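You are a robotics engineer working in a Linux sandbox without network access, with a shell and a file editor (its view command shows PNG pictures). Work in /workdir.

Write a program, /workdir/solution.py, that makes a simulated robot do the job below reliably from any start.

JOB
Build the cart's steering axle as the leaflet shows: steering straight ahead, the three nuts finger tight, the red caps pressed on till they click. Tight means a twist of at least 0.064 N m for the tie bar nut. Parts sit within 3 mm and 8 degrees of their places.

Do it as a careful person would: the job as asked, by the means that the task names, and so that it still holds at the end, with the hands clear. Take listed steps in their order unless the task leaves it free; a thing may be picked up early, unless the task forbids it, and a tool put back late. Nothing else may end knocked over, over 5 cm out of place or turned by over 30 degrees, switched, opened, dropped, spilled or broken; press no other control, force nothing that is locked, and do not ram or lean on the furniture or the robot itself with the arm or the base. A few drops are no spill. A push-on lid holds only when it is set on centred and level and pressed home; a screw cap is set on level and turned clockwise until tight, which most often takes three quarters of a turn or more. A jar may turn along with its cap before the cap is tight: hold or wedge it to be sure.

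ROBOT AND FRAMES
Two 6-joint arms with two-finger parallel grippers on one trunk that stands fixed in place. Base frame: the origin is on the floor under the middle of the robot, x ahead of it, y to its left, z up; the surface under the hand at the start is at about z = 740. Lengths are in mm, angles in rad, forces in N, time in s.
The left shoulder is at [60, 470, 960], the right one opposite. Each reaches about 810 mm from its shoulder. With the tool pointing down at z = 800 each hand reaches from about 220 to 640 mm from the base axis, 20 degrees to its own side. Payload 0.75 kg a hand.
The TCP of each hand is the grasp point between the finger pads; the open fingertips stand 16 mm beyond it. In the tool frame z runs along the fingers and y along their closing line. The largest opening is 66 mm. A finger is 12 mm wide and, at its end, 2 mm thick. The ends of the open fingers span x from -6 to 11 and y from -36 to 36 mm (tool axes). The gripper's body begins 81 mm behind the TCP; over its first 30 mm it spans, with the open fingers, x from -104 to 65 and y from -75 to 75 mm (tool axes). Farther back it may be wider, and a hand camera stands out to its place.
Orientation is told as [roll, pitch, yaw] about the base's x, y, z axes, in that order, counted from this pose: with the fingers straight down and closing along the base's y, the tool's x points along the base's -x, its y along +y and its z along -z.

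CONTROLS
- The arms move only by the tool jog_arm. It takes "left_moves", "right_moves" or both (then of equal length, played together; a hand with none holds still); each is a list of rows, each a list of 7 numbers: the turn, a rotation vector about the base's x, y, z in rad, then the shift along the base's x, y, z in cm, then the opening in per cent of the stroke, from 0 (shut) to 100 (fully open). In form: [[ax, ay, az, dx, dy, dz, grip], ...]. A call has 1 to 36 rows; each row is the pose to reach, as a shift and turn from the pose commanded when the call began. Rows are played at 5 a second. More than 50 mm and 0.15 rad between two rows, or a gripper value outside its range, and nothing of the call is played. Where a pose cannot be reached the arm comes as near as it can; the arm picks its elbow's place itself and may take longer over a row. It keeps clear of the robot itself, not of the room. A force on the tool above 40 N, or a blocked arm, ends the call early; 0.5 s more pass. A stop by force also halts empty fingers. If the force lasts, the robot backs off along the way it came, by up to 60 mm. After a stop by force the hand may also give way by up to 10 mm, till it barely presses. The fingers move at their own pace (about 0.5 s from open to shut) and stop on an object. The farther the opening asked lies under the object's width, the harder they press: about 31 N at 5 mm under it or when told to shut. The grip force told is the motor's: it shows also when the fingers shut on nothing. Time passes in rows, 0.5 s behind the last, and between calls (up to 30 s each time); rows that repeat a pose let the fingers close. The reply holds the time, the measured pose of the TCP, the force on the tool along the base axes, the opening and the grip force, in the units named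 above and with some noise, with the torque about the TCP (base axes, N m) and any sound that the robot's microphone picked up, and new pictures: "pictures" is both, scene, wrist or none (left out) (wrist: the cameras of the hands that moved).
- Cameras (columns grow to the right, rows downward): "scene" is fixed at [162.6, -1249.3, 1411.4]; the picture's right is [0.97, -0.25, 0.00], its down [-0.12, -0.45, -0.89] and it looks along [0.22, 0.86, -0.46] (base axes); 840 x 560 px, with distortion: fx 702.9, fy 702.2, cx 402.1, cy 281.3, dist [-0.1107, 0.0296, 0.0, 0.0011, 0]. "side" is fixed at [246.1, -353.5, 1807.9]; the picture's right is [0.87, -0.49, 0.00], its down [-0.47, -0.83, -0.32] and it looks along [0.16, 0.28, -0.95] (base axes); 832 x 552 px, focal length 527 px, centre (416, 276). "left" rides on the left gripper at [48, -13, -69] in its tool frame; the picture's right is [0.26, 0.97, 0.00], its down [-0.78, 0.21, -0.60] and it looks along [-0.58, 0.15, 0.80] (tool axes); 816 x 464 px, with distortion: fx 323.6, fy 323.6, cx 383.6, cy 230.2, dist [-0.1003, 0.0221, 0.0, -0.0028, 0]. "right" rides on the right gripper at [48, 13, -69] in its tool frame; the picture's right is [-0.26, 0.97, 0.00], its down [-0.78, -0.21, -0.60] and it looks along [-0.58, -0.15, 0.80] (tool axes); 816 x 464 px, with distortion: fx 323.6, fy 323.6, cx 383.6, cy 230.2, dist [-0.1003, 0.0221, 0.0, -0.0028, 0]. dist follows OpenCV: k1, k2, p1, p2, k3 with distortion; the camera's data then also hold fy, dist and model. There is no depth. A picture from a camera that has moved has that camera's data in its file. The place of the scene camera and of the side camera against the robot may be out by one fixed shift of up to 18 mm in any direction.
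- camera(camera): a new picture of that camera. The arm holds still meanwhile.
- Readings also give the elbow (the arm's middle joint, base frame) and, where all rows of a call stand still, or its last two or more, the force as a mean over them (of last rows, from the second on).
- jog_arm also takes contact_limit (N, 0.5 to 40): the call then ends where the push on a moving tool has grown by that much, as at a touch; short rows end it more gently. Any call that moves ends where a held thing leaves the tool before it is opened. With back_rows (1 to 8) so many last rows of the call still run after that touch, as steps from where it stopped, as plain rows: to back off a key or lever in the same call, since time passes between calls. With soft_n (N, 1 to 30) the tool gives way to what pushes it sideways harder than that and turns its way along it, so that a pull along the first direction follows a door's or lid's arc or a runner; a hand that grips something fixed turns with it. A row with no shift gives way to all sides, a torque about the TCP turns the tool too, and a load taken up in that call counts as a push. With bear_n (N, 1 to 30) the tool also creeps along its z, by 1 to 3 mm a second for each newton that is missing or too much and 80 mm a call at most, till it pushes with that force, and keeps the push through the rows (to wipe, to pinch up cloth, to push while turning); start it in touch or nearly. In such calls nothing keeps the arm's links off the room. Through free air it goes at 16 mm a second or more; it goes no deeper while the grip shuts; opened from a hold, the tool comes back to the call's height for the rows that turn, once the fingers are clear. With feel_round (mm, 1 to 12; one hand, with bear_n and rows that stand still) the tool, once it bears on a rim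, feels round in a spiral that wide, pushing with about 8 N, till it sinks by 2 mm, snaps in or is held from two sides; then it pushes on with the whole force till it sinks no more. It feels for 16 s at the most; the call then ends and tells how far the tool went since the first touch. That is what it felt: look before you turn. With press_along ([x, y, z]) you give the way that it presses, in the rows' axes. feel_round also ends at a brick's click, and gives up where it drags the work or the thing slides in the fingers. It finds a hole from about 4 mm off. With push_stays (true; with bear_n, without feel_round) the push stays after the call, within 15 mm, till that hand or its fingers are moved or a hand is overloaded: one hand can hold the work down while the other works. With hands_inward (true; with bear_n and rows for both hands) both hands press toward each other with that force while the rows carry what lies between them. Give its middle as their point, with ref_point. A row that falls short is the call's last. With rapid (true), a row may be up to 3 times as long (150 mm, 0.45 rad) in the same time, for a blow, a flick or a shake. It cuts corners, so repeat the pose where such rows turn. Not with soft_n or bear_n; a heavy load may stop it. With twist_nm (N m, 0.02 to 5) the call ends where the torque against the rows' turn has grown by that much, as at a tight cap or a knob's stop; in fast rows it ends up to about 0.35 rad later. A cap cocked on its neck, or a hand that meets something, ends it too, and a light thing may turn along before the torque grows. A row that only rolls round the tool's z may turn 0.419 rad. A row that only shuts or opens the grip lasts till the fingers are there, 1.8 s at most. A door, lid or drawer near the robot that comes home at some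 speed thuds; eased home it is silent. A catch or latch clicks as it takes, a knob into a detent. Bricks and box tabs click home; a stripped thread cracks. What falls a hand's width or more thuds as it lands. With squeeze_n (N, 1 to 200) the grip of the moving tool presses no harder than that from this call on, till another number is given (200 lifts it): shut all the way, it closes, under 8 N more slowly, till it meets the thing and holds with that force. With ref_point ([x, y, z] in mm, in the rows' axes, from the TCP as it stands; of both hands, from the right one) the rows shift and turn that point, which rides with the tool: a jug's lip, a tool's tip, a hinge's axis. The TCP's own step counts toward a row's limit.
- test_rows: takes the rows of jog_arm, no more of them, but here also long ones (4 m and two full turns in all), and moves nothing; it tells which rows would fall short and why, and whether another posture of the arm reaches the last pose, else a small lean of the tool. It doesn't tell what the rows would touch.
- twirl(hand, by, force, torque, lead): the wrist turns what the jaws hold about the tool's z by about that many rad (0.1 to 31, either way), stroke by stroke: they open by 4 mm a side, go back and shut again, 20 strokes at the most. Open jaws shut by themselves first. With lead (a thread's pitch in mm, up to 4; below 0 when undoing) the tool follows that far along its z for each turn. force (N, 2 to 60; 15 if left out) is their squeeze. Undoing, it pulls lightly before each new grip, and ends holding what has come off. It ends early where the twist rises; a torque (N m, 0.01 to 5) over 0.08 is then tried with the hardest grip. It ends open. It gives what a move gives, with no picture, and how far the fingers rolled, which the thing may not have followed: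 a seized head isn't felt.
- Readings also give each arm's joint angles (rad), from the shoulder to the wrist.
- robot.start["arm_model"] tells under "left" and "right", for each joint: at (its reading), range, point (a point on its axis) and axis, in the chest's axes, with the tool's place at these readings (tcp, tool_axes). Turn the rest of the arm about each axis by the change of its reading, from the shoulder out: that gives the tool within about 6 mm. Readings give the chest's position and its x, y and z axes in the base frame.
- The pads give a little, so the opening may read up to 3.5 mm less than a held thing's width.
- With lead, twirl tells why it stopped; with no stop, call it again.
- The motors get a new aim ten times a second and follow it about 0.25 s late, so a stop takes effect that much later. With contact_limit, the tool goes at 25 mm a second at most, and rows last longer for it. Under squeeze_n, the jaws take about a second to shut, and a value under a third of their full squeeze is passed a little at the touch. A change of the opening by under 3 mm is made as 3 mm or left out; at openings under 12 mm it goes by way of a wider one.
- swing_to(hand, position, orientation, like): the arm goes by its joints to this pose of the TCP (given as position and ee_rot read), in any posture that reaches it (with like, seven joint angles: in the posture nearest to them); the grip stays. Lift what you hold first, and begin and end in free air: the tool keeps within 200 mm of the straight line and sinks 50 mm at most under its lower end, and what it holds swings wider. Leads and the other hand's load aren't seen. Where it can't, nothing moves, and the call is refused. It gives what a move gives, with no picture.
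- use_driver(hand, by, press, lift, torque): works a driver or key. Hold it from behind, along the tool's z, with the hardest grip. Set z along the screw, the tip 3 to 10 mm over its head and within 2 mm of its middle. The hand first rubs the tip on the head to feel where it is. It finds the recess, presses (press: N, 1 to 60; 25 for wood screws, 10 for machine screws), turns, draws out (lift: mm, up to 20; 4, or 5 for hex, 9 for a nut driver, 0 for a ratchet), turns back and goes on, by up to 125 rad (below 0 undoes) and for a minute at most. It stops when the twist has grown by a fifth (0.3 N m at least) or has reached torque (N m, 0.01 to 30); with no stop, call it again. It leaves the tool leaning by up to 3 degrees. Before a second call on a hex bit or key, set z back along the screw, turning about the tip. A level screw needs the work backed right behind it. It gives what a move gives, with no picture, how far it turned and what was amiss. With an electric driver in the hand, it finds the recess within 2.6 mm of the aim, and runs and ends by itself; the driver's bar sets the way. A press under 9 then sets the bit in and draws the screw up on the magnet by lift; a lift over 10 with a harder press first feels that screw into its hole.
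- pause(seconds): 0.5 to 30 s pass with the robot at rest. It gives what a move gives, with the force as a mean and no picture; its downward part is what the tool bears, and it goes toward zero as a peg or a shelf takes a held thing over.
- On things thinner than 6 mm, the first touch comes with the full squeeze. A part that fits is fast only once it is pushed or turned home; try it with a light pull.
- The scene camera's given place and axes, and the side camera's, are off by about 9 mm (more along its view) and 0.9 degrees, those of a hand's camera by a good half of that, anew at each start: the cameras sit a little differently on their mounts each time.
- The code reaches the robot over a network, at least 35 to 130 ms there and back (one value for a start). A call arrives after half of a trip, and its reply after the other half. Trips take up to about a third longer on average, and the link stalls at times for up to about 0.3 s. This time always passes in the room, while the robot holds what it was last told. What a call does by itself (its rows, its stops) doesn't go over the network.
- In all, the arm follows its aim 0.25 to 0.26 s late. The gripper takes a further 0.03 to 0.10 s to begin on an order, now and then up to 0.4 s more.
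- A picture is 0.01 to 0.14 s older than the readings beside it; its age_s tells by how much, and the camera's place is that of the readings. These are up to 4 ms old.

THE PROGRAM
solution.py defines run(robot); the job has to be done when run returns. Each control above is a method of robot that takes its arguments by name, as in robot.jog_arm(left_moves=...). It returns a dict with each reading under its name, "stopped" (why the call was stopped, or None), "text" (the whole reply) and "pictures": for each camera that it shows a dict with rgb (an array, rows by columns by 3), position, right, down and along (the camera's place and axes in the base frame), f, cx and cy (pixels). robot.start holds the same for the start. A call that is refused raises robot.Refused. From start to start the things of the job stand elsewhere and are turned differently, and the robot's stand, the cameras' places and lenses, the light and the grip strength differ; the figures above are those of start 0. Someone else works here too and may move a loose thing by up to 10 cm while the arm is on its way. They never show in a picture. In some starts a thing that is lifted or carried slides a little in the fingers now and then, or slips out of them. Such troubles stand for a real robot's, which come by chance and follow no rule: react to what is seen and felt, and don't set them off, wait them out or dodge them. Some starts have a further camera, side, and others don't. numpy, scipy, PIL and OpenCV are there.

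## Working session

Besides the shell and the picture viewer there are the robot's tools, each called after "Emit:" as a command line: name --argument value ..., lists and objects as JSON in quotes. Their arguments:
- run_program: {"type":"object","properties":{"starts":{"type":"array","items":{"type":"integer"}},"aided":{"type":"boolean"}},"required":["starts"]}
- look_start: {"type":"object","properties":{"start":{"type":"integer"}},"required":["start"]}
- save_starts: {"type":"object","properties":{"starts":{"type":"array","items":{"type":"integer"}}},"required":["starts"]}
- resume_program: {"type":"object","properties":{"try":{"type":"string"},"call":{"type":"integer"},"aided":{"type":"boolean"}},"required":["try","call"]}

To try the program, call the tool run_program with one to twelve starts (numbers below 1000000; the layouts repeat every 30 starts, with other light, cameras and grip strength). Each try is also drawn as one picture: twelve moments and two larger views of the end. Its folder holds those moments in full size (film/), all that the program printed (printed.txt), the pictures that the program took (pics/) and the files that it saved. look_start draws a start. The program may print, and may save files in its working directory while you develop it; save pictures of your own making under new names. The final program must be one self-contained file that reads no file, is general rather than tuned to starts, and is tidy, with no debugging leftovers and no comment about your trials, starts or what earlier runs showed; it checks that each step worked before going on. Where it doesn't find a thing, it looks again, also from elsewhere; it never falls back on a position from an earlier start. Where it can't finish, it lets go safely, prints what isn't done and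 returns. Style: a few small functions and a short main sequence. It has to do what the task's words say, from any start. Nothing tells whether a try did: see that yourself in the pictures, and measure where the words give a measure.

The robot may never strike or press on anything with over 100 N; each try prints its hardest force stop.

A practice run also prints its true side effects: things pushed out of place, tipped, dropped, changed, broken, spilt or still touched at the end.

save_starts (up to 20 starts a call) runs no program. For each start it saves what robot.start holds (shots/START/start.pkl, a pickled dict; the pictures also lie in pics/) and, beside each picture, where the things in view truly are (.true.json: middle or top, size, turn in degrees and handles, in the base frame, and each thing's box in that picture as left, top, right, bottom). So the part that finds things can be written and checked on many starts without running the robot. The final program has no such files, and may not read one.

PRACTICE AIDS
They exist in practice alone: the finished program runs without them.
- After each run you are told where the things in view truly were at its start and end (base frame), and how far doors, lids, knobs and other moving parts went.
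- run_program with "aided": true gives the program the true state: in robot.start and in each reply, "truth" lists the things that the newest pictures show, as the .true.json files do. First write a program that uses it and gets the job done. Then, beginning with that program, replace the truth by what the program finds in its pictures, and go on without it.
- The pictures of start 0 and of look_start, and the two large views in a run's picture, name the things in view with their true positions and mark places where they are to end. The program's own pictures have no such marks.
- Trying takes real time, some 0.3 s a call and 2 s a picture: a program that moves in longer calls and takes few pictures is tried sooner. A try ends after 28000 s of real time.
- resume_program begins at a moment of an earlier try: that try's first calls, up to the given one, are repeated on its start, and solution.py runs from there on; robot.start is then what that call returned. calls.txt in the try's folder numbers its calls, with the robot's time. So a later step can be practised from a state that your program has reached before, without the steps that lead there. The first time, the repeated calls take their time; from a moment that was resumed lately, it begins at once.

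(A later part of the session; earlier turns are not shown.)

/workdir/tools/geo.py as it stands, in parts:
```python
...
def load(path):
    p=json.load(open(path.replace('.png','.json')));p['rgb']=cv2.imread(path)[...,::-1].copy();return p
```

Emit:
run_program --starts '[162,167,169,175,177,178,5004,7215,4203,9001,60020,81010]'

```text
start 162: the program ran to its end; ended at 1538 s after 811 calls; force stops 0; side effects: none; picture: runs/032_start162/film.png
truly, at the start (base frame, mm): left steering knuckle middle [536.0, 283.0, 768.0], turned -31.0 degrees; right steering knuckle middle [493.0, -272.0, 768.0], turned -23.0 degrees; steering yoke middle [436.0, -454.0, 762.0], turned 71.0 degrees; steering tie bar middle [581.0, 0.0, 768.0], turned -90.0 degrees; thrust collar middle [530.0, 189.0, 756.0], turned 30.0 degrees; link spacer middle [331.0, 298.0, 757.0], turned 12.0 degrees; tie bar washer middle [385.0, -232.0, 762.0], turned -90.0 degrees; thrust collar middle [505.0, 37.0, 756.0], turned 157.0 degrees; link spacer middle [547.0, 110.0, 757.0], turned 65.0 degrees; tie bar washer middle [385.0, -284.0, 762.0], turned -90.0 degrees; thrust collar middle [450.0, 372.0, 756.0], turned -20.0 degrees; link spacer middle [452.0, 418.0, 757.0], turned -74.0 degrees; tie bar washer middle [385.0, -336.0, 762.0], turned -90.0 degrees; drawbar pin middle [279.0, -64.0, 762.0], turned 131.0 degrees; tie bar nut middle [596.0, -445.0, 744.0], turned 102.0 degrees; kingpin cap middle [298.0, 233.0, 759.0], turned -137.0 degrees
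truly, at the end (base frame, mm): left steering knuckle middle [412.0, 184.0, 800.0], turned -17.0 degrees; right steering knuckle middle [467.0, -120.0, 800.0], turned -28.0 degrees; steering yoke middle [425.0, -2.0, 801.0], turned -16.0 degrees; steering tie bar middle [448.0, 76.0, 801.0], turned -91.0 degrees; thrust collar middle [426.0, 0.0, 781.0], turned 44.0 degrees; link spacer middle [448.0, 76.0, 794.0], turned 29.0 degrees; tie bar washer middle [382.0, -232.0, 762.0], turned -90.0 degrees; thrust collar middle [427.0, 140.0, 781.0], turned -15.0 degrees; link spacer middle [451.0, 216.0, 794.0], turned 125.0 degrees; tie bar washer middle [382.0, -284.0, 762.0], turned -90.0 degrees; thrust collar middle [425.0, -140.0, 781.0], turned -70.0 degrees; link spacer middle [463.0, -70.0, 794.0], turned -72.0 degrees; tie bar washer middle [381.0, -336.0, 762.0], turned -90.0 degrees; drawbar pin middle [279.0, -64.0, 762.0], turned 131.0 degrees; tie bar nut middle [596.0, -445.0, 744.0], turned 102.0 degrees; kingpin cap middle [426.0, 0.0, 825.0], turned -129.0 degrees
Trying again, as the yoke sticks on its pin.
Trying again, as the left arm was stopped on its way.
Trying again, as the left knuckle is not in its seat.
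Trying again, as the tie bar is not on all three studs.
Trying again, as the fingers have missed the tie bar.
Trying again, as a finger is held up over the left knuckle.
Trying again, as a finger is held up over the right knuckle.
Stopped, as the steering does not stay where it is set. Not done: the tie bar, the washers, the nuts, the drawbar pin, steering straight ahead.

start 167: the program ran to its end; ended at 1917 s after 954 calls; force stops 0; side effects: none; picture: runs/032_start167/film.png
truly, at the start (base frame, mm): left steering knuckle middle [529.0, 248.0, 768.0], turned -22.0 degrees; right steering knuckle middle [549.0, -310.0, 768.0], turned 175.0 degrees; steering yoke middle [433.0, -517.0, 763.0], turned -123.0 degrees; steering tie bar middle [581.0, -50.0, 768.0], turned -90.0 degrees; thrust collar middle [609.0, 121.0, 756.0], turned -161.0 degrees; link spacer middle [363.0, 288.0, 757.0], turned 166.0 degrees; tie bar washer middle [385.0, -282.0, 762.0], turned -90.0 degrees; thrust collar middle [511.0, 108.0, 756.0], turned -146.0 degrees; link spacer middle [468.0, 147.0, 757.0], turned -38.0 degrees; tie bar washer middle [385.0, -334.0, 762.0], turned -90.0 degrees; thrust collar middle [438.0, 305.0, 756.0], turned 158.0 degrees; link spacer middle [524.0, 350.0, 757.0], turned 45.0 degrees; tie bar washer middle [385.0, -386.0, 762.0], turned -90.0 degrees; drawbar pin middle [286.0, -274.0, 762.0], turned 130.0 degrees; tie bar nut middle [426.0, -317.0, 756.0], turned -120.0 degrees; kingpin cap middle [296.0, 174.0, 759.0], turned -30.0 degrees
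truly, at the end (base frame, mm): left steering knuckle middle [467.0, 117.0, 800.0], turned -90.0 degrees; right steering knuckle middle [468.0, -217.0, 800.0], turned -89.0 degrees; steering yoke middle [427.0, -50.0, 801.0], turned -90.0 degrees; steering tie bar middle [509.0, -50.0, 801.0], turned -90.0 degrees; thrust collar middle [429.0, 90.0, 781.0], turned -2.0 degrees; link spacer middle [509.0, -50.0, 794.0], turned -159.0 degrees; tie bar washer middle [509.0, -50.0, 804.0], turned -82.0 degrees; thrust collar middle [429.0, -50.0, 781.0], turned 132.0 degrees; link spacer middle [508.0, 90.0, 794.0], turned -65.0 degrees; tie bar washer middle [509.0, -190.0, 804.0], turned -85.0 degrees; thrust collar middle [429.0, -190.0, 781.0], turned 94.0 degrees; link spacer middle [508.0, -188.0, 794.0], turned -50.0 degrees; tie bar washer middle [508.0, 90.0, 804.0], turned -10.0 degrees; drawbar pin middle [351.0, -50.0, 784.0], turned 159.0 degrees; tie bar nut middle [509.0, 89.0, 809.0], turned -106.0 degrees; kingpin cap middle [429.0, -50.0, 825.0], turned 134.0 degrees
Trying again, as the spacer lay under the steering.
The steering axle is built.

start 169: the program ran to its end; ended at 1724 s after 885 calls; force stops 0; side effects: none; picture: runs/032_start169/film.png
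truly, at the start (base frame, mm): left steering knuckle middle [550.0, 244.0, 768.0], turned -21.0 degrees; right steering knuckle middle [486.0, -308.0, 768.0], turned 129.0 degrees; steering yoke middle [447.0, -499.0, 765.0], turned -172.0 degrees; steering tie bar middle [581.0, -50.0, 768.0], turned -90.0 degrees; thrust collar middle [339.0, -54.0, 756.0], turned -32.0 degrees; link spacer middle [353.0, 241.0, 757.0], turned 5.0 degrees; tie bar washer middle [385.0, -282.0, 762.0], turned -90.0 degrees; thrust collar middle [288.0, 118.0, 752.0], turned 78.0 degrees; link spacer middle [584.0, 138.0, 757.0], turned -46.0 degrees; tie bar washer middle [385.0, -334.0, 762.0], turned -90.0 degrees; thrust collar middle [286.0, 359.0, 751.0], turned 35.0 degrees; link spacer middle [383.0, 388.0, 745.0], turned -153.0 degrees; tie bar washer middle [385.0, -386.0, 762.0], turned -90.0 degrees; drawbar pin middle [303.0, -221.0, 774.0], turned -36.0 degrees; tie bar nut middle [326.0, -481.0, 744.0], turned 42.0 degrees; kingpin cap middle [502.0, 127.0, 759.0], turned -65.0 degrees
truly, at the end (base frame, mm): left steering knuckle middle [467.0, 117.0, 800.0], turned -91.0 degrees; right steering knuckle middle [467.0, -218.0, 800.0], turned -91.0 degrees; steering yoke middle [426.0, -50.0, 801.0], turned -90.0 degrees; steering tie bar middle [508.0, -51.0, 801.0], turned -90.0 degrees; thrust collar middle [429.0, -190.0, 781.0], turned -69.0 degrees; link spacer middle [508.0, -191.0, 794.0], turned -63.0 degrees; tie bar washer middle [508.0, 89.0, 804.0], turned -51.0 degrees; thrust collar middle [428.0, 90.0, 781.0], turned 61.0 degrees; link spacer middle [507.0, 89.0, 794.0], turned -154.0 degrees; tie bar washer middle [508.0, -191.0, 804.0],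 turned -139.0 degrees; thrust collar middle [428.0, -50.0, 781.0], turned -91.0 degrees; link spacer middle [508.0, -50.0, 794.0], turned -157.0 degrees; tie bar washer middle [508.0, -50.0, 804.0], turned -142.0 degrees; drawbar pin middle [351.0, -49.0, 784.0], turned -24.0 degrees; tie bar nut middle [508.0, -50.0, 809.0], turned 6.0 degrees; kingpin cap middle [428.0, 90.0, 825.0], turned -107.0 degrees
The steering axle is built.

start 175: the program ran to its end; ended at 1871 s after 965 calls; force stops 0; side effects: none; picture: runs/032_start175/film.png
truly, at the start (base frame, mm): left steering knuckle middle [604.0, 255.0, 768.0], turned -29.0 degrees; right steering knuckle middle [574.0, -266.0, 768.0], turned -2.0 degrees; steering yoke middle [439.0, -532.0, 756.0], turned 76.0 degrees; steering tie bar middle [581.0, -50.0, 768.0], turned -90.0 degrees; thrust collar middle [440.0, 205.0, 756.0], turned -86.0 degrees; link spacer middle [336.0, 264.0, 757.0], turned -120.0 degrees; tie bar washer middle [385.0, -282.0, 762.0], turned -90.0 degrees; thrust collar middle [338.0, 6.0, 756.0], turned -86.0 degrees; link spacer middle [501.0, 117.0, 757.0], turned -173.0 degrees; tie bar washer middle [385.0, -334.0, 762.0], turned -90.0 degrees; thrust collar middle [278.0, 234.0, 744.0], turned 93.0 degrees; link spacer middle [311.0, 362.0, 757.0], turned -108.0 degrees; tie bar washer middle [385.0, -386.0, 762.0], turned -90.0 degrees; drawbar pin middle [288.0, -256.0, 762.0], turned -78.0 degrees; tie bar nut middle [333.0, -459.0, 756.0], turned 49.0 degrees; kingpin cap middle [294.0, -126.0, 759.0], turned -138.0 degrees
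truly, at the end (base frame, mm): left steering knuckle middle [468.0, 117.0, 800.0], turned -91.0 degrees; right steering knuckle middle [468.0, -218.0, 800.0], turned -89.0 degrees; steering yoke middle [427.0, -50.0, 801.0], turned -90.0 degrees; steering tie bar middle [509.0, -51.0, 801.0], turned -90.0 degrees; thrust collar middle [429.0, -50.0, 781.0], turned 56.0 degrees; link spacer middle [509.0, -190.0, 794.0], turned 153.0 degrees; tie bar washer middle [509.0, -190.0, 804.0], turned -90.0 degrees; thrust collar middle [429.0, -190.0, 781.0], turned -107.0 degrees; link spacer middle [508.0, 89.0, 794.0], turned 61.0 degrees; tie bar washer middle [509.0, -50.0, 804.0], turned -92.0 degrees; thrust collar middle [429.0, 90.0, 781.0], turned 137.0 degrees; link spacer middle [509.0, -50.0, 794.0], turned -123.0 degrees; tie bar washer middle [509.0, 89.0, 804.0], turned -34.0 degrees; drawbar pin middle [351.0, -51.0, 784.0], turned -58.0 degrees; tie bar nut middle [509.0, -50.0, 809.0], turned -179.0 degrees; kingpin cap middle [429.0, -190.0, 825.0], turned -160.0 degrees
Trying again, as the fingers have missed the thrust collar.
Trying again, as the spacer lay under the steering.
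Trying again, as the tie bar does not go on its pin.
Trying again, as the washer has turned between the fingers.
The steering axle is built.

start 177: the program ran to its end; ended at 2126 s after 999 calls; force stops 0; side effects: none; picture: runs/032_start177/film.png
truly, at the start (base frame, mm): left steering knuckle middle [461.0, 179.0, 768.0], turned -74.0 degrees; right steering knuckle middle [533.0, -399.0, 768.0], turned 143.0 degrees; steering yoke middle [455.0, -564.0, 756.0], turned -105.0 degrees; steering tie bar middle [531.0, -100.0, 768.0], turned -90.0 degrees; thrust collar middle [281.0, 225.0, 756.0], turned 150.0 degrees; link spacer middle [453.0, -100.0, 757.0], turned 120.0 degrees; tie bar washer middle [335.0, -332.0, 762.0], turned -90.0 degrees; thrust collar middle [324.0, 97.0, 756.0], turned -165.0 degrees; link spacer middle [472.0, -24.0, 757.0], turned 64.0 degrees; tie bar washer middle [335.0, -384.0, 762.0], turned -90.0 degrees; thrust collar middle [414.0, 264.0, 756.0], turned 108.0 degrees; link spacer middle [304.0, 336.0, 745.0], turned 166.0 degrees; tie bar washer middle [335.0, -436.0, 762.0], turned -90.0 degrees; drawbar pin middle [296.0, -306.0, 774.0], turned 117.0 degrees; tie bar nut middle [403.0, -489.0, 756.0], turned 74.0 degrees; kingpin cap middle [263.0, -81.0, 759.0], turned 53.0 degrees
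truly, at the end (base frame, mm): left steering knuckle middle [416.0, 68.0, 800.0], turned -90.0 degrees; right steering knuckle middle [416.0, -268.0, 800.0], turned -91.0 degrees; steering yoke middle [376.0, -100.0, 801.0], turned -90.0 degrees; steering tie bar middle [458.0, -100.0, 801.0], turned -90.0 degrees; thrust collar middle [378.0, 40.0, 781.0], turned 165.0 degrees; link spacer middle [457.0, 40.0, 794.0], turned 99.0 degrees; tie bar washer middle [458.0, 41.0, 804.0], turned -51.0 degrees; thrust collar middle [378.0, -240.0, 781.0], turned -52.0 degrees; link spacer middle [457.0, -241.0, 794.0], turned 49.0 degrees; tie bar washer middle [458.0, -241.0, 804.0], turned -86.0 degrees; thrust collar middle [378.0, -100.0, 781.0], turned -103.0 degrees; link spacer middle [458.0, -99.0, 794.0], turned 175.0 degrees; tie bar washer middle [458.0, -100.0, 804.0], turned -63.0 degrees; drawbar pin middle [300.0, -101.0, 784.0], turned 143.0 degrees; tie bar nut middle [458.0, -100.0, 809.0], turned 123.0 degrees; kingpin cap middle [378.0, -240.0, 825.0], turned -38.0 degrees
Trying again, as no hand can take the thrust collar.
Trying again, as the fingers have missed the thrust collar.
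Trying again, as the red cap has turned between the fingers.
Trying again, as the nut is not between the fingers.
The steering axle is built.

start 178: the program ran to its end; ended at 1822 s after 913 calls; force stops 0; side effects: none; picture: runs/032_start178/film.png
truly, at the start (base frame, mm): left steering knuckle middle [509.0, 176.0, 768.0], turned 92.0 degrees; right steering knuckle middle [297.0, -414.0, 768.0], turned 94.0 degrees; steering yoke middle [548.0, -494.0, 765.0], turned -129.0 degrees; steering tie bar middle [581.0, -50.0, 768.0], turned -90.0 degrees; thrust collar middle [502.0, 69.0, 756.0], turned -74.0 degrees; link spacer middle [560.0, 284.0, 757.0], turned -149.0 degrees; tie bar washer middle [385.0, -282.0, 762.0], turned -90.0 degrees; thrust collar middle [283.0, 54.0, 752.0], turned -84.0 degrees; link spacer middle [429.0, 237.0, 757.0], turned -23.0 degrees; tie bar washer middle [385.0, -334.0, 762.0], turned -90.0 degrees; thrust collar middle [492.0, 308.0, 756.0], turned -127.0 degrees; link spacer middle [486.0, 360.0, 757.0], turned -170.0 degrees; tie bar washer middle [385.0, -386.0, 762.0], turned -90.0 degrees; drawbar pin middle [294.0, -236.0, 774.0], turned -52.0 degrees; tie bar nut middle [421.0, -406.0, 756.0], turned -179.0 degrees; kingpin cap middle [331.0, 239.0, 759.0], turned 0.0 degrees
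truly, at the end (base frame, mm): left steering knuckle middle [466.0, 118.0, 800.0], turned -89.0 degrees; right steering knuckle middle [467.0, -217.0, 800.0], turned -89.0 degrees; steering yoke middle [426.0, -50.0, 801.0], turned -89.0 degrees; steering tie bar middle [508.0, -49.0, 801.0], turned -90.0 degrees; thrust collar middle [428.0, -50.0, 781.0], turned -116.0 degrees; link spacer middle [509.0, -189.0, 794.0], turned 131.0 degrees; tie bar washer middle [508.0, 92.0, 804.0], turned -5.0 degrees; thrust collar middle [428.0, 90.0, 781.0], turned -9.0 degrees; tie bar washer middle [508.0, -189.0, 804.0], turned -64.0 degrees; thrust collar middle [429.0, -190.0, 781.0], turned 170.0 degrees; link spacer middle [507.0, 91.0, 794.0], turned 140.0 degrees; tie bar washer middle [509.0, -49.0, 804.0], turned -67.0 degrees; drawbar pin middle [351.0, -51.0, 784.0], turned -41.0 degrees; tie bar nut middle [509.0, -189.0, 809.0], turned 137.0 degrees; kingpin cap middle [428.0, -50.0, 825.0], turned 151.0 degrees; tie bar nut middle [508.0, 91.0, 809.0], turned -45.0 degrees
The steering axle is built.

start 5004: the program ran to its end; ended at 2090 s after 1049 calls; force stops 0; side effects: none; picture: runs/032_start5004/film.png
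truly, at the start (base frame, mm): left steering knuckle middle [627.0, 222.0, 768.0], turned 151.0 degrees; right steering knuckle middle [697.0, -332.0, 758.0], turned -80.0 degrees; steering yoke middle [542.0, -460.0, 768.0], turned 90.0 degrees; steering tie bar middle [631.0, -50.0, 768.0], turned -90.0 degrees; thrust collar middle [581.0, 72.0, 756.0], turned 66.0 degrees; link spacer middle [548.0, 3.0, 757.0], turned 162.0 degrees; tie bar washer middle [435.0, -282.0, 762.0], turned -90.0 degrees; thrust collar middle [566.0, 116.0, 756.0], turned 17.0 degrees; link spacer middle [431.0, 174.0, 757.0], turned -53.0 degrees; tie bar washer middle [435.0, -334.0, 762.0], turned -90.0 degrees; thrust collar middle [524.0, 366.0, 756.0], turned 150.0 degrees; link spacer middle [328.0, 123.0, 745.0], turned 61.0 degrees; tie bar washer middle [435.0, -386.0, 762.0], turned -90.0 degrees; drawbar pin middle [440.0, -245.0, 774.0], turned -33.0 degrees; tie bar nut middle [393.0, -387.0, 756.0], turned -105.0 degrees; kingpin cap middle [371.0, 286.0, 759.0], turned 163.0 degrees
truly, at the end (base frame, mm): left steering knuckle middle [517.0, 118.0, 800.0], turned -90.0 degrees; right steering knuckle middle [517.0, -217.0, 800.0], turned -90.0 degrees; steering yoke middle [476.0, -50.0, 801.0], turned -91.0 degrees; steering tie bar middle [559.0, -50.0, 801.0], turned -90.0 degrees; thrust collar middle [478.0, 91.0, 781.0], turned -169.0 degrees; link spacer middle [558.0, 91.0, 794.0], turned -15.0 degrees; tie bar washer middle [559.0, -50.0, 804.0], turned -97.0 degrees; thrust collar middle [479.0, -50.0, 781.0], turned 108.0 degrees; link spacer middle [559.0, -190.0, 794.0], turned -116.0 degrees; tie bar washer middle [559.0, -190.0, 804.0], turned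 -72.0 degrees; thrust collar middle [479.0, -190.0, 781.0], turned 144.0 degrees; link spacer middle [558.0, -50.0, 794.0], turned 45.0 degrees; tie bar washer middle [559.0, 90.0, 804.0], turned 81.0 degrees; drawbar pin middle [401.0, -48.0, 784.0], turned -29.0 degrees; tie bar nut middle [558.0, 90.0, 809.0], turned 1.0 degrees; kingpin cap middle [478.0, -50.0, 825.0], turned 128.0 degrees
Trying again, as the fingers have missed the yoke.
Trying again, as the spacer lay under the steering.
Trying again, as the fingers have missed the nut.
The steering axle is built.

start 7215: the program ran to its end; ended at 1700 s after 872 calls; force stops 0; side effects: none; picture: runs/032_start7215/film.png
truly, at the start (base frame, mm): left steering knuckle middle [569.0, 181.0, 768.0], turned 144.0 degrees; right steering knuckle middle [599.0, -393.0, 769.0], turned 108.0 degrees; steering yoke middle [388.0, -571.0, 763.0], turned 130.0 degrees; steering tie bar middle [581.0, -100.0, 768.0], turned -90.0 degrees; thrust collar middle [529.0, 6.0, 756.0], turned -5.0 degrees; link spacer middle [502.0, 70.0, 757.0], turned -110.0 degrees; tie bar washer middle [385.0, -332.0, 762.0], turned -90.0 degrees; thrust collar middle [417.0, 135.0, 756.0], turned -163.0 degrees; link spacer middle [445.0, 217.0, 757.0], turned 58.0 degrees; tie bar washer middle [385.0, -384.0, 762.0], turned -90.0 degrees; thrust collar middle [492.0, 275.0, 756.0], turned -179.0 degrees; link spacer middle [411.0, 316.0, 757.0], turned -104.0 degrees; tie bar washer middle [385.0, -436.0, 762.0], turned -90.0 degrees; drawbar pin middle [503.0, -284.0, 774.0], turned 165.0 degrees; tie bar nut middle [442.0, -404.0, 756.0], turned -20.0 degrees; kingpin cap middle [305.0,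 78.0, 759.0], turned 19.0 degrees
truly, at the end (base frame, mm): left steering knuckle middle [467.0, 67.0, 800.0], turned -91.0 degrees; right steering knuckle middle [466.0, -267.0, 800.0], turned -90.0 degrees; steering yoke middle [426.0, -100.0, 801.0], turned -90.0 degrees; steering tie bar middle [508.0, -101.0, 801.0], turned -90.0 degrees; thrust collar middle [429.0, 40.0, 781.0], turned -84.0 degrees; link spacer middle [508.0, 39.0, 794.0], turned -163.0 degrees; tie bar washer middle [508.0, 40.0, 804.0], turned -123.0 degrees; thrust collar middle [428.0, -100.0, 781.0], turned -123.0 degrees; link spacer middle [508.0, -240.0, 794.0], turned 30.0 degrees; tie bar washer middle [509.0, -100.0, 804.0], turned -67.0 degrees; thrust collar middle [428.0, -240.0, 781.0], turned -158.0 degrees; link spacer middle [508.0, -100.0, 794.0], turned -162.0 degrees; tie bar washer middle [508.0, -240.0, 804.0], turned -63.0 degrees; drawbar pin middle [351.0, -99.0, 784.0], turned -168.0 degrees; tie bar nut middle [508.0, -240.0, 809.0], turned -5.0 degrees; kingpin cap middle [428.0, -100.0, 825.0], turned 6.0 degrees
Trying again, as the thrust collar has turned between the fingers.
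The steering axle is built.

start 4203: the program ran to its end; ended at 1943 s after 1005 calls; force stops 0; side effects: none; picture: runs/032_start4203/film.png
truly, at the start (base frame, mm): left steering knuckle middle [339.0, 199.0, 768.0], turned -1.0 degrees; right steering knuckle middle [607.0, -400.0, 768.0], turned -47.0 degrees; steering yoke middle [428.0, -488.0, 764.0], turned 107.0 degrees; steering tie bar middle [581.0, -50.0, 768.0], turned -90.0 degrees; thrust collar middle [288.0, -74.0, 752.0], turned -164.0 degrees; link spacer middle [337.0, 68.0, 757.0], turned -16.0 degrees; tie bar washer middle [385.0, -282.0, 762.0], turned -90.0 degrees; thrust collar middle [387.0, 281.0, 756.0], turned -18.0 degrees; link spacer middle [598.0, 196.0, 757.0], turned 133.0 degrees; tie bar washer middle [385.0, -334.0, 762.0], turned -90.0 degrees; thrust collar middle [382.0, 367.0, 756.0], turned 87.0 degrees; link spacer middle [301.0, 383.0, 748.0], turned 167.0 degrees; tie bar washer middle [385.0, -386.0, 762.0], turned -90.0 degrees; drawbar pin middle [284.0, -338.0, 762.0], turned 140.0 degrees; tie bar nut middle [301.0, -489.0, 744.0], turned -171.0 degrees; kingpin cap middle [348.0, -14.0, 759.0], turned -44.0 degrees
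truly, at the end (base frame, mm): left steering knuckle middle [467.0, 117.0, 800.0], turned -90.0 degrees; right steering knuckle middle [467.0, -217.0, 800.0], turned -89.0 degrees; steering yoke middle [426.0, -50.0, 801.0], turned -90.0 degrees; steering tie bar middle [508.0, -50.0, 801.0], turned -90.0 degrees; thrust collar middle [428.0, 90.0, 781.0], turned 157.0 degrees; link spacer middle [508.0, -189.0, 794.0], turned -75.0 degrees; tie bar washer middle [508.0, -190.0, 804.0], turned -103.0 degrees; thrust collar middle [428.0, -50.0, 781.0], turned 176.0 degrees; link spacer middle [509.0, -50.0, 794.0], turned -154.0 degrees; tie bar washer middle [509.0, -50.0, 804.0], turned -64.0 degrees; thrust collar middle [428.0, -190.0, 781.0], turned 11.0 degrees; link spacer middle [508.0, 90.0, 794.0], turned -177.0 degrees; tie bar washer middle [509.0, 90.0, 804.0], turned -35.0 degrees; drawbar pin middle [351.0, -50.0, 784.0], turned 161.0 degrees; tie bar nut middle [508.0, -189.0, 809.0], turned -175.0 degrees; kingpin cap middle [428.0, -190.0, 825.0], turned -82.0 degrees
The steering axle is built.

start 9001: the program ran to its end; ended at 1884 s after 970 calls; force stops 0; side effects: none; picture: runs/032_start9001/film.png
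truly, at the start (base frame, mm): left steering knuckle middle [522.0, 246.0, 768.0], turned -90.0 degrees; right steering knuckle middle [487.0, -296.0, 768.0], turned -66.0 degrees; steering yoke middle [534.0, -485.0, 764.0], turned 102.0 degrees; steering tie bar middle [581.0, -50.0, 768.0], turned -90.0 degrees; thrust collar middle [504.0, 18.0, 756.0], turned 57.0 degrees; link spacer middle [351.0, -67.0, 757.0], turned -104.0 degrees; tie bar washer middle [385.0, -282.0, 762.0], turned -90.0 degrees; thrust collar middle [296.0, 157.0, 756.0], turned -116.0 degrees; link spacer middle [307.0, 260.0, 757.0], turned -34.0 degrees; tie bar washer middle [385.0, -334.0, 762.0], turned -90.0 degrees; thrust collar middle [326.0, 383.0, 744.0], turned -169.0 degrees; link spacer middle [471.0, 323.0, 757.0], turned 55.0 degrees; tie bar washer middle [385.0, -386.0, 762.0], turned -90.0 degrees; drawbar pin middle [317.0, -234.0, 774.0], turned -69.0 degrees; tie bar nut middle [307.0, -411.0, 756.0], turned 76.0 degrees; kingpin cap middle [523.0, 174.0, 759.0], turned -74.0 degrees
truly, at the end (base frame, mm): left steering knuckle middle [467.0, 117.0, 800.0], turned -91.0 degrees; right steering knuckle middle [467.0, -217.0, 800.0], turned -90.0 degrees; steering yoke middle [426.0, -50.0, 801.0], turned -90.0 degrees; steering tie bar middle [508.0, -50.0, 801.0], turned -90.0 degrees; thrust collar middle [428.0, -50.0, 781.0], turned 139.0 degrees; link spacer middle [508.0, -50.0, 794.0], turned -96.0 degrees; tie bar washer middle [508.0, -190.0, 804.0], turned -82.0 degrees; thrust collar middle [428.0, -190.0, 781.0], turned -111.0 degrees; link spacer middle [507.0, 89.0, 794.0], turned -75.0 degrees; tie bar washer middle [507.0, 89.0, 804.0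], turned -32.0 degrees; thrust collar middle [428.0, 91.0, 781.0], turned 64.0 degrees; link spacer middle [508.0, -190.0, 794.0], turned -7.0 degrees; tie bar washer middle [508.0, -50.0, 804.0], turned -54.0 degrees; drawbar pin middle [351.0, -49.0, 784.0], turned -55.0 degrees; tie bar nut middle [508.0, 89.0, 809.0], turned 133.0 degrees; kingpin cap middle [428.0, -190.0, 825.0], turned -129.0 degrees
Trying again, as the thrust collar does not go on its pin.
The steering axle is built.

start 60020: the program ran to its end; ended at 1979 s after 1006 calls; force stops 0; side effects: none; picture: runs/032_start60020/film.png
truly, at the start (base frame, mm): left steering knuckle middle [513.0, 291.0, 768.0], turned 37.0 degrees; right steering knuckle middle [480.0, -331.0, 768.0], turned -154.0 degrees; steering yoke middle [561.0, -497.0, 764.0], turned -116.0 degrees; steering tie bar middle [581.0, -50.0, 768.0], turned -90.0 degrees; thrust collar middle [389.0, 279.0, 756.0], turned 10.0 degrees; link spacer middle [602.0, 168.0, 757.0], turned 74.0 degrees; tie bar washer middle [385.0, -282.0, 762.0], turned -90.0 degrees; thrust collar middle [493.0, 151.0, 756.0], turned -110.0 degrees; link spacer middle [319.0, 136.0, 757.0], turned -139.0 degrees; tie bar washer middle [385.0, -334.0, 762.0], turned -90.0 degrees; thrust collar middle [341.0, 384.0, 744.0], turned 36.0 degrees; link spacer middle [304.0, 295.0, 757.0], turned -54.0 degrees; tie bar washer middle [385.0, -386.0, 762.0], turned -90.0 degrees; drawbar pin middle [333.0, -204.0, 774.0], turned -33.0 degrees; tie bar nut middle [312.0, -436.0, 756.0], turned 45.0 degrees; kingpin cap middle [247.0, -111.0, 751.0], turned -84.0 degrees
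truly, at the end (base frame, mm): left steering knuckle middle [467.0, 118.0, 800.0], turned -90.0 degrees; right steering knuckle middle [467.0, -217.0, 800.0], turned -90.0 degrees; steering yoke middle [426.0, -50.0, 801.0], turned -90.0 degrees; steering tie bar middle [508.0, -49.0, 801.0], turned -90.0 degrees; thrust collar middle [428.0, -189.0, 781.0], turned -169.0 degrees; link spacer middle [508.0, 91.0, 794.0], turned -82.0 degrees; tie bar washer middle [509.0, -189.0, 804.0], turned -83.0 degrees; thrust collar middle [429.0, 91.0, 781.0], turned -90.0 degrees; link spacer middle [508.0, -189.0, 794.0], turned 174.0 degrees; tie bar washer middle [509.0, -49.0, 804.0], turned -63.0 degrees; thrust collar middle [428.0, -49.0, 781.0], turned 85.0 degrees; tie bar washer middle [509.0, 91.0, 804.0], turned -40.0 degrees; drawbar pin middle [351.0, -50.0, 784.0], turned -21.0 degrees; tie bar nut middle [509.0, -49.0, 809.0], turned -178.0 degrees; kingpin cap middle [428.0, -50.0, 825.0], turned 83.0 degrees; tie bar nut middle [509.0, 91.0, 809.0], turned 28.0 degrees
Trying again, as the thrust collar has turned between the fingers.
The steering axle is built.

start 81010: the program ran to its end; ended at 2037 s after 989 calls; force stops 2, the hardest at 54 N; side effects: none; picture: runs/032_start81010/film.png
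truly, at the start (base frame, mm): left steering knuckle middle [576.0, 204.0, 768.0], turned 15.0 degrees; right steering knuckle middle [522.0, -345.0, 768.0], turned -90.0 degrees; steering yoke middle [560.0, -432.0, 768.0], turned -90.0 degrees; steering tie bar middle [581.0, -50.0, 768.0], turned -90.0 degrees; thrust collar middle [504.0, -56.0, 756.0], turned -178.0 degrees; link spacer middle [298.0, 214.0, 757.0], turned 140.0 degrees; tie bar washer middle [385.0, -282.0, 762.0], turned -90.0 degrees; thrust collar middle [332.0, -53.0, 756.0], turned 21.0 degrees; link spacer middle [412.0, 258.0, 757.0], turned -146.0 degrees; tie bar washer middle [385.0, -334.0, 762.0], turned -90.0 degrees; thrust collar middle [349.0, 391.0, 744.0], turned 42.0 degrees; link spacer middle [312.0, 296.0, 757.0], turned -68.0 degrees; tie bar washer middle [385.0, -386.0, 762.0], turned -90.0 degrees; drawbar pin middle [278.0, -41.0, 762.0], turned 41.0 degrees; tie bar nut middle [551.0, -489.0, 744.0], turned -92.0 degrees; kingpin cap middle [527.0, 103.0, 759.0], turned -161.0 degrees
truly, at the end (base frame, mm): left steering knuckle middle [467.0, 117.0, 800.0], turned -91.0 degrees; right steering knuckle middle [467.0, -217.0, 800.0], turned -90.0 degrees; steering yoke middle [427.0, -49.0, 801.0], turned -90.0 degrees; steering tie bar middle [508.0, -50.0, 801.0], turned -90.0 degrees; thrust collar middle [429.0, -49.0, 781.0], turned -143.0 degrees; link spacer middle [509.0, -189.0, 794.0], turned 108.0 degrees; tie bar washer middle [509.0, -190.0, 804.0], turned -75.0 degrees; thrust collar middle [429.0, -190.0, 781.0], turned -23.0 degrees; link spacer middle [508.0, 89.0, 794.0], turned 156.0 degrees; tie bar washer middle [508.0, 89.0, 804.0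], turned -38.0 degrees; thrust collar middle [428.0, 91.0, 781.0], turned 68.0 degrees; tie bar washer middle [509.0, -50.0, 804.0], turned -58.0 degrees; drawbar pin middle [351.0, -49.0, 784.0], turned 33.0 degrees; tie bar nut middle [509.0, -50.0, 809.0], turned -58.0 degrees; kingpin cap middle [428.0, 91.0, 825.0], turned 169.0 degrees; tie bar nut middle [509.0, -189.0, 809.0], turned -117.0 degrees
Trying again, as the left camera's pictures do not fit the jig.
Trying again, as no hand can take the nut.
Trying again, as the fingers have missed the nut.
Trying again, as the fingers have missed the nut.
Trying again, as no hand can take the nut.
Trying again, as the fingers have missed the nut.
The steering axle is built.
```

```bash
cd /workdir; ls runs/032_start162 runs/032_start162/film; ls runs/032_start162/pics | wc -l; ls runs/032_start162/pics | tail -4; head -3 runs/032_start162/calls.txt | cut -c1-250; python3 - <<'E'
import cv2,glob,numpy as np
ims=[]
for s in [162,167,169,175,177,178,5004,7215,4203,9001,60020,81010]:
    f=sorted(glob.glob(f'/workdir/runs/032_start{s}/film/*'));im=cv2.imread(f[-1]);print(s,f[-1].split('/')[-1],im.shape,end='; ')
E
```

```text
runs/032_start162:
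calls.txt
film
film.png
pics
printed.txt
solution.py

runs/032_start162/film:
00_0s.png
01_39s.png
02_94s.png
03_170s.png
04_240s.png
05_370s.png
06_518s.png
07_793s.png
08_927s.png
09_1086s.png
10_1339s.png
11_1538s.png
616
861_left.json
861_left.png
869_left.json
869_left.png
1 0.8 s swing_to
2 1.6 s swing_to
3 4.2 s jog_arm
162 11_1538s.png (400, 640, 3); 167 11_1917s.png (400, 640, 3); 169 11_1724s.png (400, 640, 3); 175 11_1871s.png (400, 640, 3); 177 11_2126s.png (400, 640, 3); 178 11_1822s.png (400, 640, 3); 5004 11_2090s.png (400, 640, 3); 7215 11_1700s.png (400, 640, 3); 4203 11_1943s.png (400, 640, 3); 9001 11_1884s.png (400, 640, 3); 60020 11_1979s.png (400, 640, 3); 81010 11_2037s.png (400, 640, 3); 
```

View /workdir/runs/032_start162/film.png

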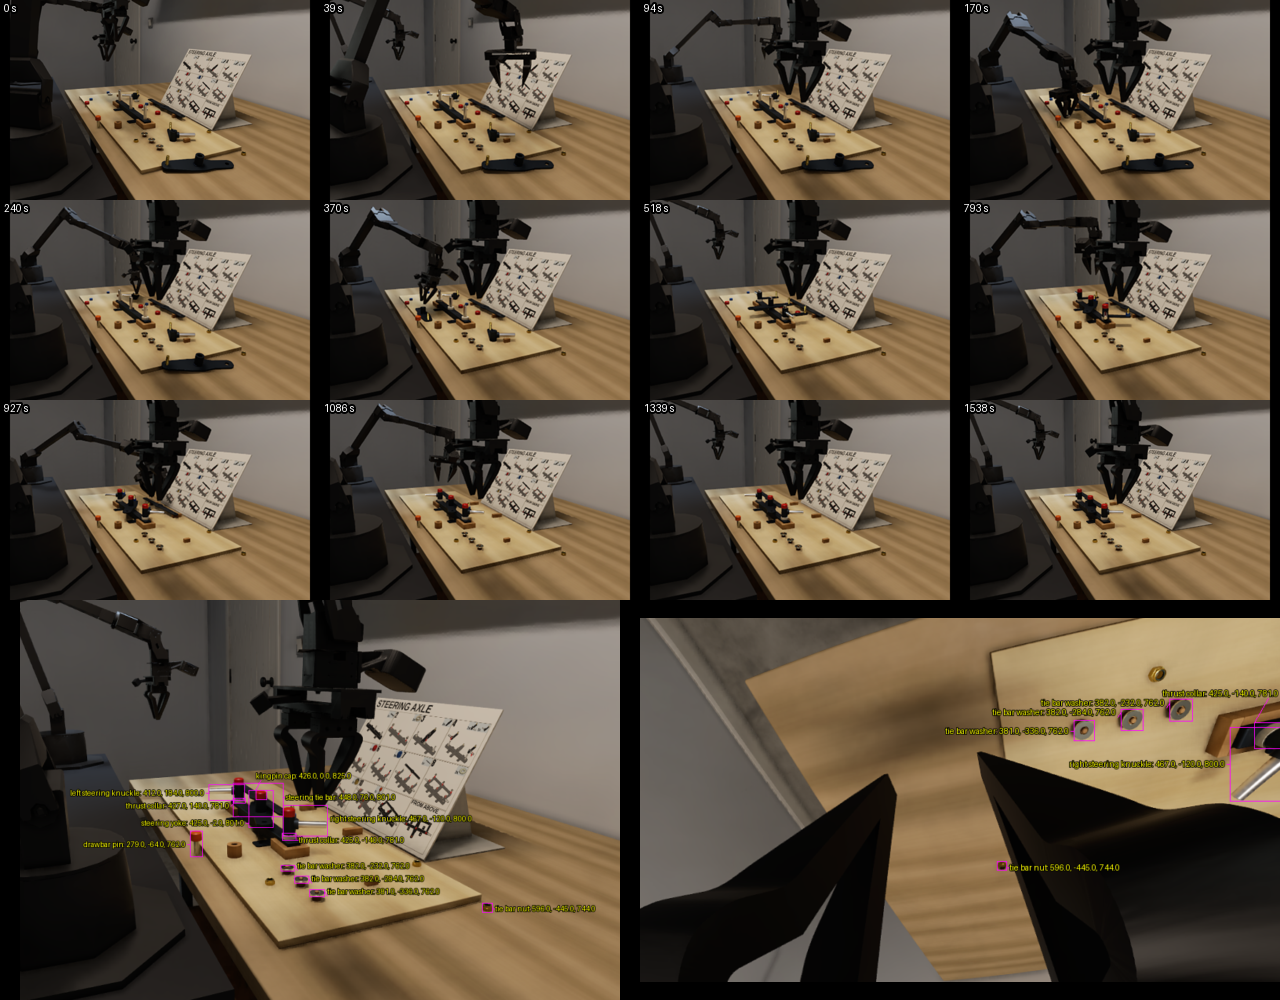

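```bash
cd /workdir && python3 - <<'E'
import cv2,glob,os,numpy as np
rows=[]
for s in [167,169,175,177,178,5004,7215,4203,9001,60020,81010]:
    fs=sorted(glob.glob(f'/workdir/runs/032_start{s}/pics/*.png'),key=lambda p:int(os.path.basename(p).split('_')[0]))
    ims=[]
    for f in fs[-3:]:
        im=cv2.imread(f)[::-1,::-1][130:464,130:700];im=(255*(im/255.)**.75).astype('uint8');im=cv2.resize(im,(300,176),interpolation=cv2.INTER_AREA);ims.append(im)
    r=np.hstack(ims);cv2.putText(r,str(s),(3,14),0,.55,(0,255,0),2);rows.append(r)
rows.append(rows[0]*0)
cv2.imwrite('/workdir/v/a.png',np.hstack([np.vstack(rows[:6]),np.vstack(rows[6:])]))
E
```

```text
(no output)
```

View /workdir/v/a.png

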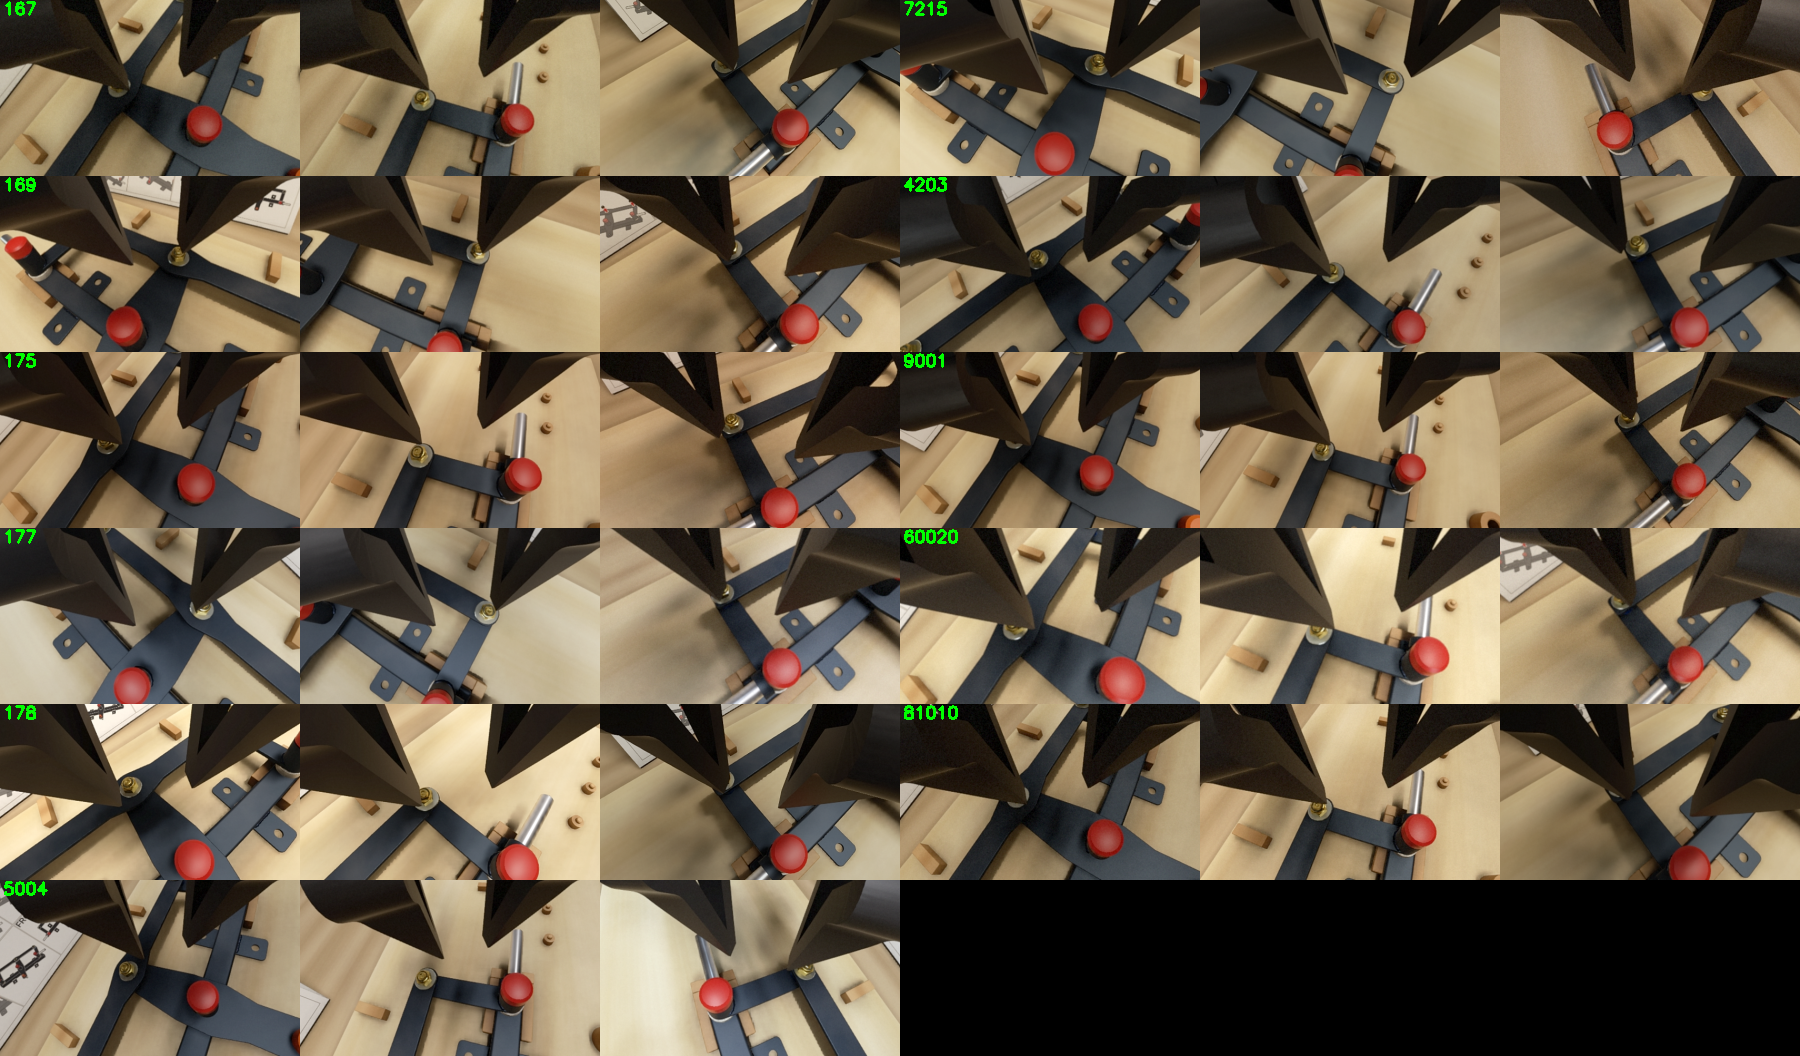

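```bash
cd /workdir && cat > /tmp/ends.py <<'E'
import cv2,glob,os,json,sys,numpy as np
run=sys.argv[1];rows=[]
for a in sys.argv[2:]:
    s,x,y=map(int,a.split(','))
    fs=sorted(glob.glob(f'/workdir/runs/{run}_start{s}/pics/*.png'),key=lambda p:int(os.path.basename(p).split('_')[0]))[-26:]
    row=[]
    for dy in (140,0,-140):
        best=(-1,np.zeros((130,130,3),'uint8'))
        for f in fs:
            c=json.load(open(f[:-4]+'.json'));im=cv2.imread(f)
            p=np.array([x,y+dy,809.])-c['position'];v=np.array([c['right'],c['down'],c['along']])@p
            if v[2]<40: continue
            u=cv2.projectPoints(v[None],np.zeros(3),np.zeros(3),np.array([[c['f'],0,c['cx']],[0,c['f'],c['cy']],[0,0,1.]]),np.array(c.get('dist',[0]*5),float))[0].ravel()
            r=int(34*c['f']/v[2])
            if not(r<u[0]<816-r and r<u[1]<464-r): continue
            k=im[int(u[1])-r:int(u[1])+r,int(u[0])-r:int(u[0])+r].astype(float);b,g,rr=k[...,0],k[...,1],k[...,2]
            sc=((b<.45*g)&(g>.68*rr)&(g>70)).sum()
            if sc>best[0]: best=sc,cv2.resize(k[::-1,::-1].astype('uint8'),(130,130),interpolation=cv2.INTER_CUBIC)
        row.append((255*(best[1]/255.)**.75).astype('uint8'))
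    r=np.pad(np.hstack(row),((2,2),(4,4),(0,0)));cv2.putText(r,str(s),(5,16),0,.5,(0,255,0),2);rows.append(r)
while len(rows)%3: rows.append(rows[0]*0)
cv2.imwrite('/workdir/v/a.png',np.vstack([np.hstack(rows[i:i+3]) for i in range(0,len(rows),3)]))
E
python3 /tmp/ends.py 032 167,509,-50 169,508,-50 175,509,-50 177,458,-100 178,508,-50 5004,558,-50 7215,508,-100 4203,508,-50 9001,508,-50 60020,508,-50 81010,508,-50; cut -d' ' -f4- runs/032_start81010/calls.txt | sort | uniq -c | sort -rn | head -8 | cut -c1-200
```

```text
    976 jog_arm
     13 swing_to
```

View /workdir/v/a.png

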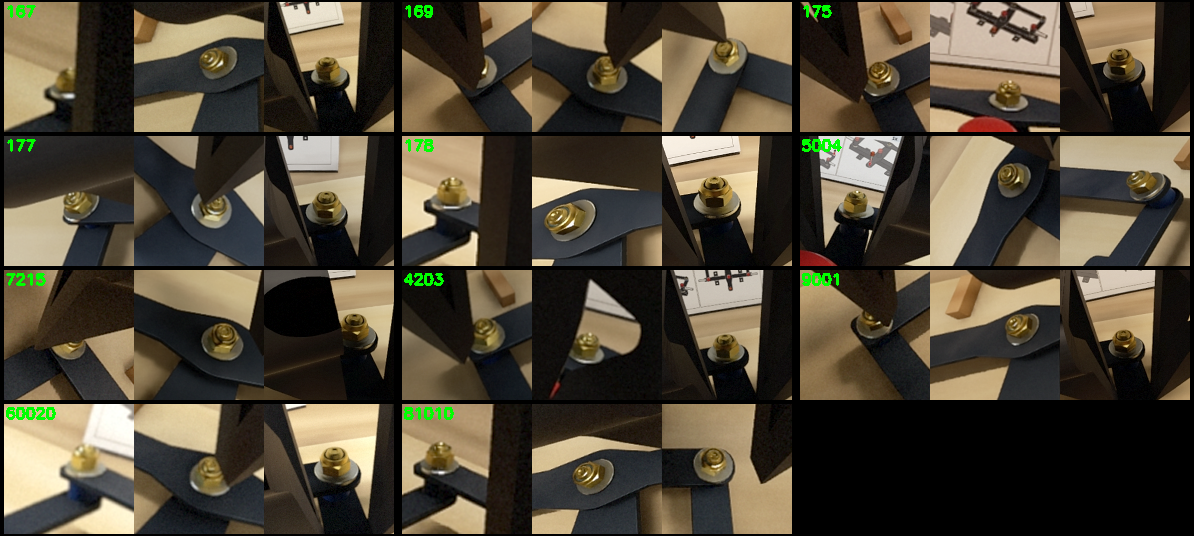

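```bash
cd /workdir && cat runs/032_start162/pics/861_left.json | cut -c1-600; echo; python3 - <<'E'
import glob,os,json
fs=sorted(glob.glob('/workdir/runs/032_start162/pics/*.png'),key=lambda p:int(os.path.basename(p).split('_')[0]))
print(len(fs),' '.join(os.path.basename(f)[:-4].replace('_left','l').replace('_right','r') for f in fs[140:]))
E
awk '$1%50==0' runs/032_start162/calls.txt | tr '\n' ';'; grep -n swing runs/032_start162/calls.txt | cut -d: -f2 | tr '\n' ';'; sed -n '/^def handy_angle/,/^def plan_swing/p' src/h_*; sed -n '/^def plan_swing/,/^def /p' src/h_*
```

```text
{"position": [397.9, 170.5, 941.6], "right": [-0.0386, 0.9992, 0.0107], "down": [0.8026, 0.0246, 0.5959], "along": [0.5952, 0.0316, -0.803], "f": 323.6, "cx": 383.6, "cy": 230.2, "fy": 323.6, "dist": [-0.1003, 0.0221, 0.0, -0.0028, 0], "model": "radial", "age_s": 0.021}

308 474r 475r 476r 479r 481l 487l 488l 489l 490l 492l 495l 496l 498r 500l 501l 510l 511l 512l 518l 520l 539l 541r 542r 544r 546r 548l 549l 551r 552r 562r 564l 574r 575r 576r 579r 580r 587r 588r 589r 590r 591r 592r 593r 594r 595r 596r 597r 598r 599r 600r 601r 604r 606l 612l 621r 622r 629l 637r 638r 641r 642r 650r 651r 652r 653r 654r 655r 656r 657r 660r 662l 670l 671l 681r 682r 689r 690r 691r 692r 693r 694r 695r 696r 697r 698r 699r 700r 701r 702r 703r 704r 705r 708r 710l 721l 722l 724r 730r 731r 732r 733r 734r 735r 736r 737r 738r 739r 740r 741r 742r 743r 744r 745r 746r 747r 748r 749r 750r 751r 752r 753r 754r 755r 756r 757r 758r 759r 762r 765l 773l 774l 781r 782r 783r 784r 785r 786r 787r 790r 791r 797r 798r 799r 802r 804l 813l 814l 821r 822r 823r 824r 825r 826r 827r 828r 831r 832r 839r 840r 841r 842r 845r 847l 856l 857l 859r 861l 869l
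50 170.2 s jog_arm;100 251.8 s jog_arm;150 336.2 s jog_arm;200 432.9 s jog_arm;250 535.9 s jog_arm;300 622.4 s jog_arm;350 720.0 s jog_arm;400 812.7 s jog_arm;450 900.6 s jog_arm;500 1000.5 s jog_arm;550 1077.7 s jog_arm;600 1171.7 s jog_arm;650 1251.4 s jog_arm;700 1327.7 s jog_arm;750 1414.3 s jog_arm;800 1514.3 s jog_arm;1 0.8 s swing_to;2 1.6 s swing_to;210 454.7 s swing_to;266 560.9 s swing_to;291 602.9 s swing_to;315 644.3 s swing_to;507 1009.5 s swing_to;def handy_angle(bench, link):
    """The angle of a link at which a hand works well at its stud, with a liking for the angle that it has."""
    def cost(angle):
        place = link.pose[:3, 3] + turn(Z * angle) @ (LEVER, 0, 20)
        return plan_touch(bench, place).cost + 0.05 * (angle != now) + 0.03 * abs(angle) + 0.01 * abs(angle - now)
    now = yaw_of(link.pose)
    return min([now, *ANGLES], key=cost)
def plan_swing(bench, link, angle):
    """The best way to swing a link to an angle, or else part of the way. Gives the plan, the link to hold and its last angle."""
    options, way = [], angle - yaw_of(link.pose)
    for share in (1, 0.6, 0.3):
        for held in links(bench) if bench.tied else [link]:
            aim = yaw_of(held.pose) + share * way
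            with bench.swung(held, aim):
                goal, relief = held.pose, bench.relief()
            plan = plan_haul(bench, held, goal, relief)
            plan.cost += 2 * (held is not link) + 10 * (1 - share)
            options.append((plan, held, aim))
            if plan.cost < 4:
                return options[-1]
    return min(options, key=lambda option: option[0].cost)


def plan_touch(bench, place):
```

```bash
cd /workdir && python3 - <<'E'
import cv2,glob,os,numpy as np
ims=[]
for n in [487,489,492,496,498,501,510,512,518,520,539,541,544,546,548,551,552,562,564,574]:
    f=glob.glob(f'/workdir/runs/032_start162/pics/{n}_*.png')[0]
    im=cv2.imread(f)[::-1,::-1];im=cv2.resize((255*(im/255.)**.6).astype('uint8'),(440,250),interpolation=cv2.INTER_AREA);cv2.putText(im,os.path.basename(f)[:-4],(3,14),0,.5,(0,255,0),1);ims.append(im)
cv2.imwrite('/workdir/v/a.png',np.vstack([np.hstack(ims[i:i+4]) for i in range(0,20,4)]))
E
```

```text
(no output)
```

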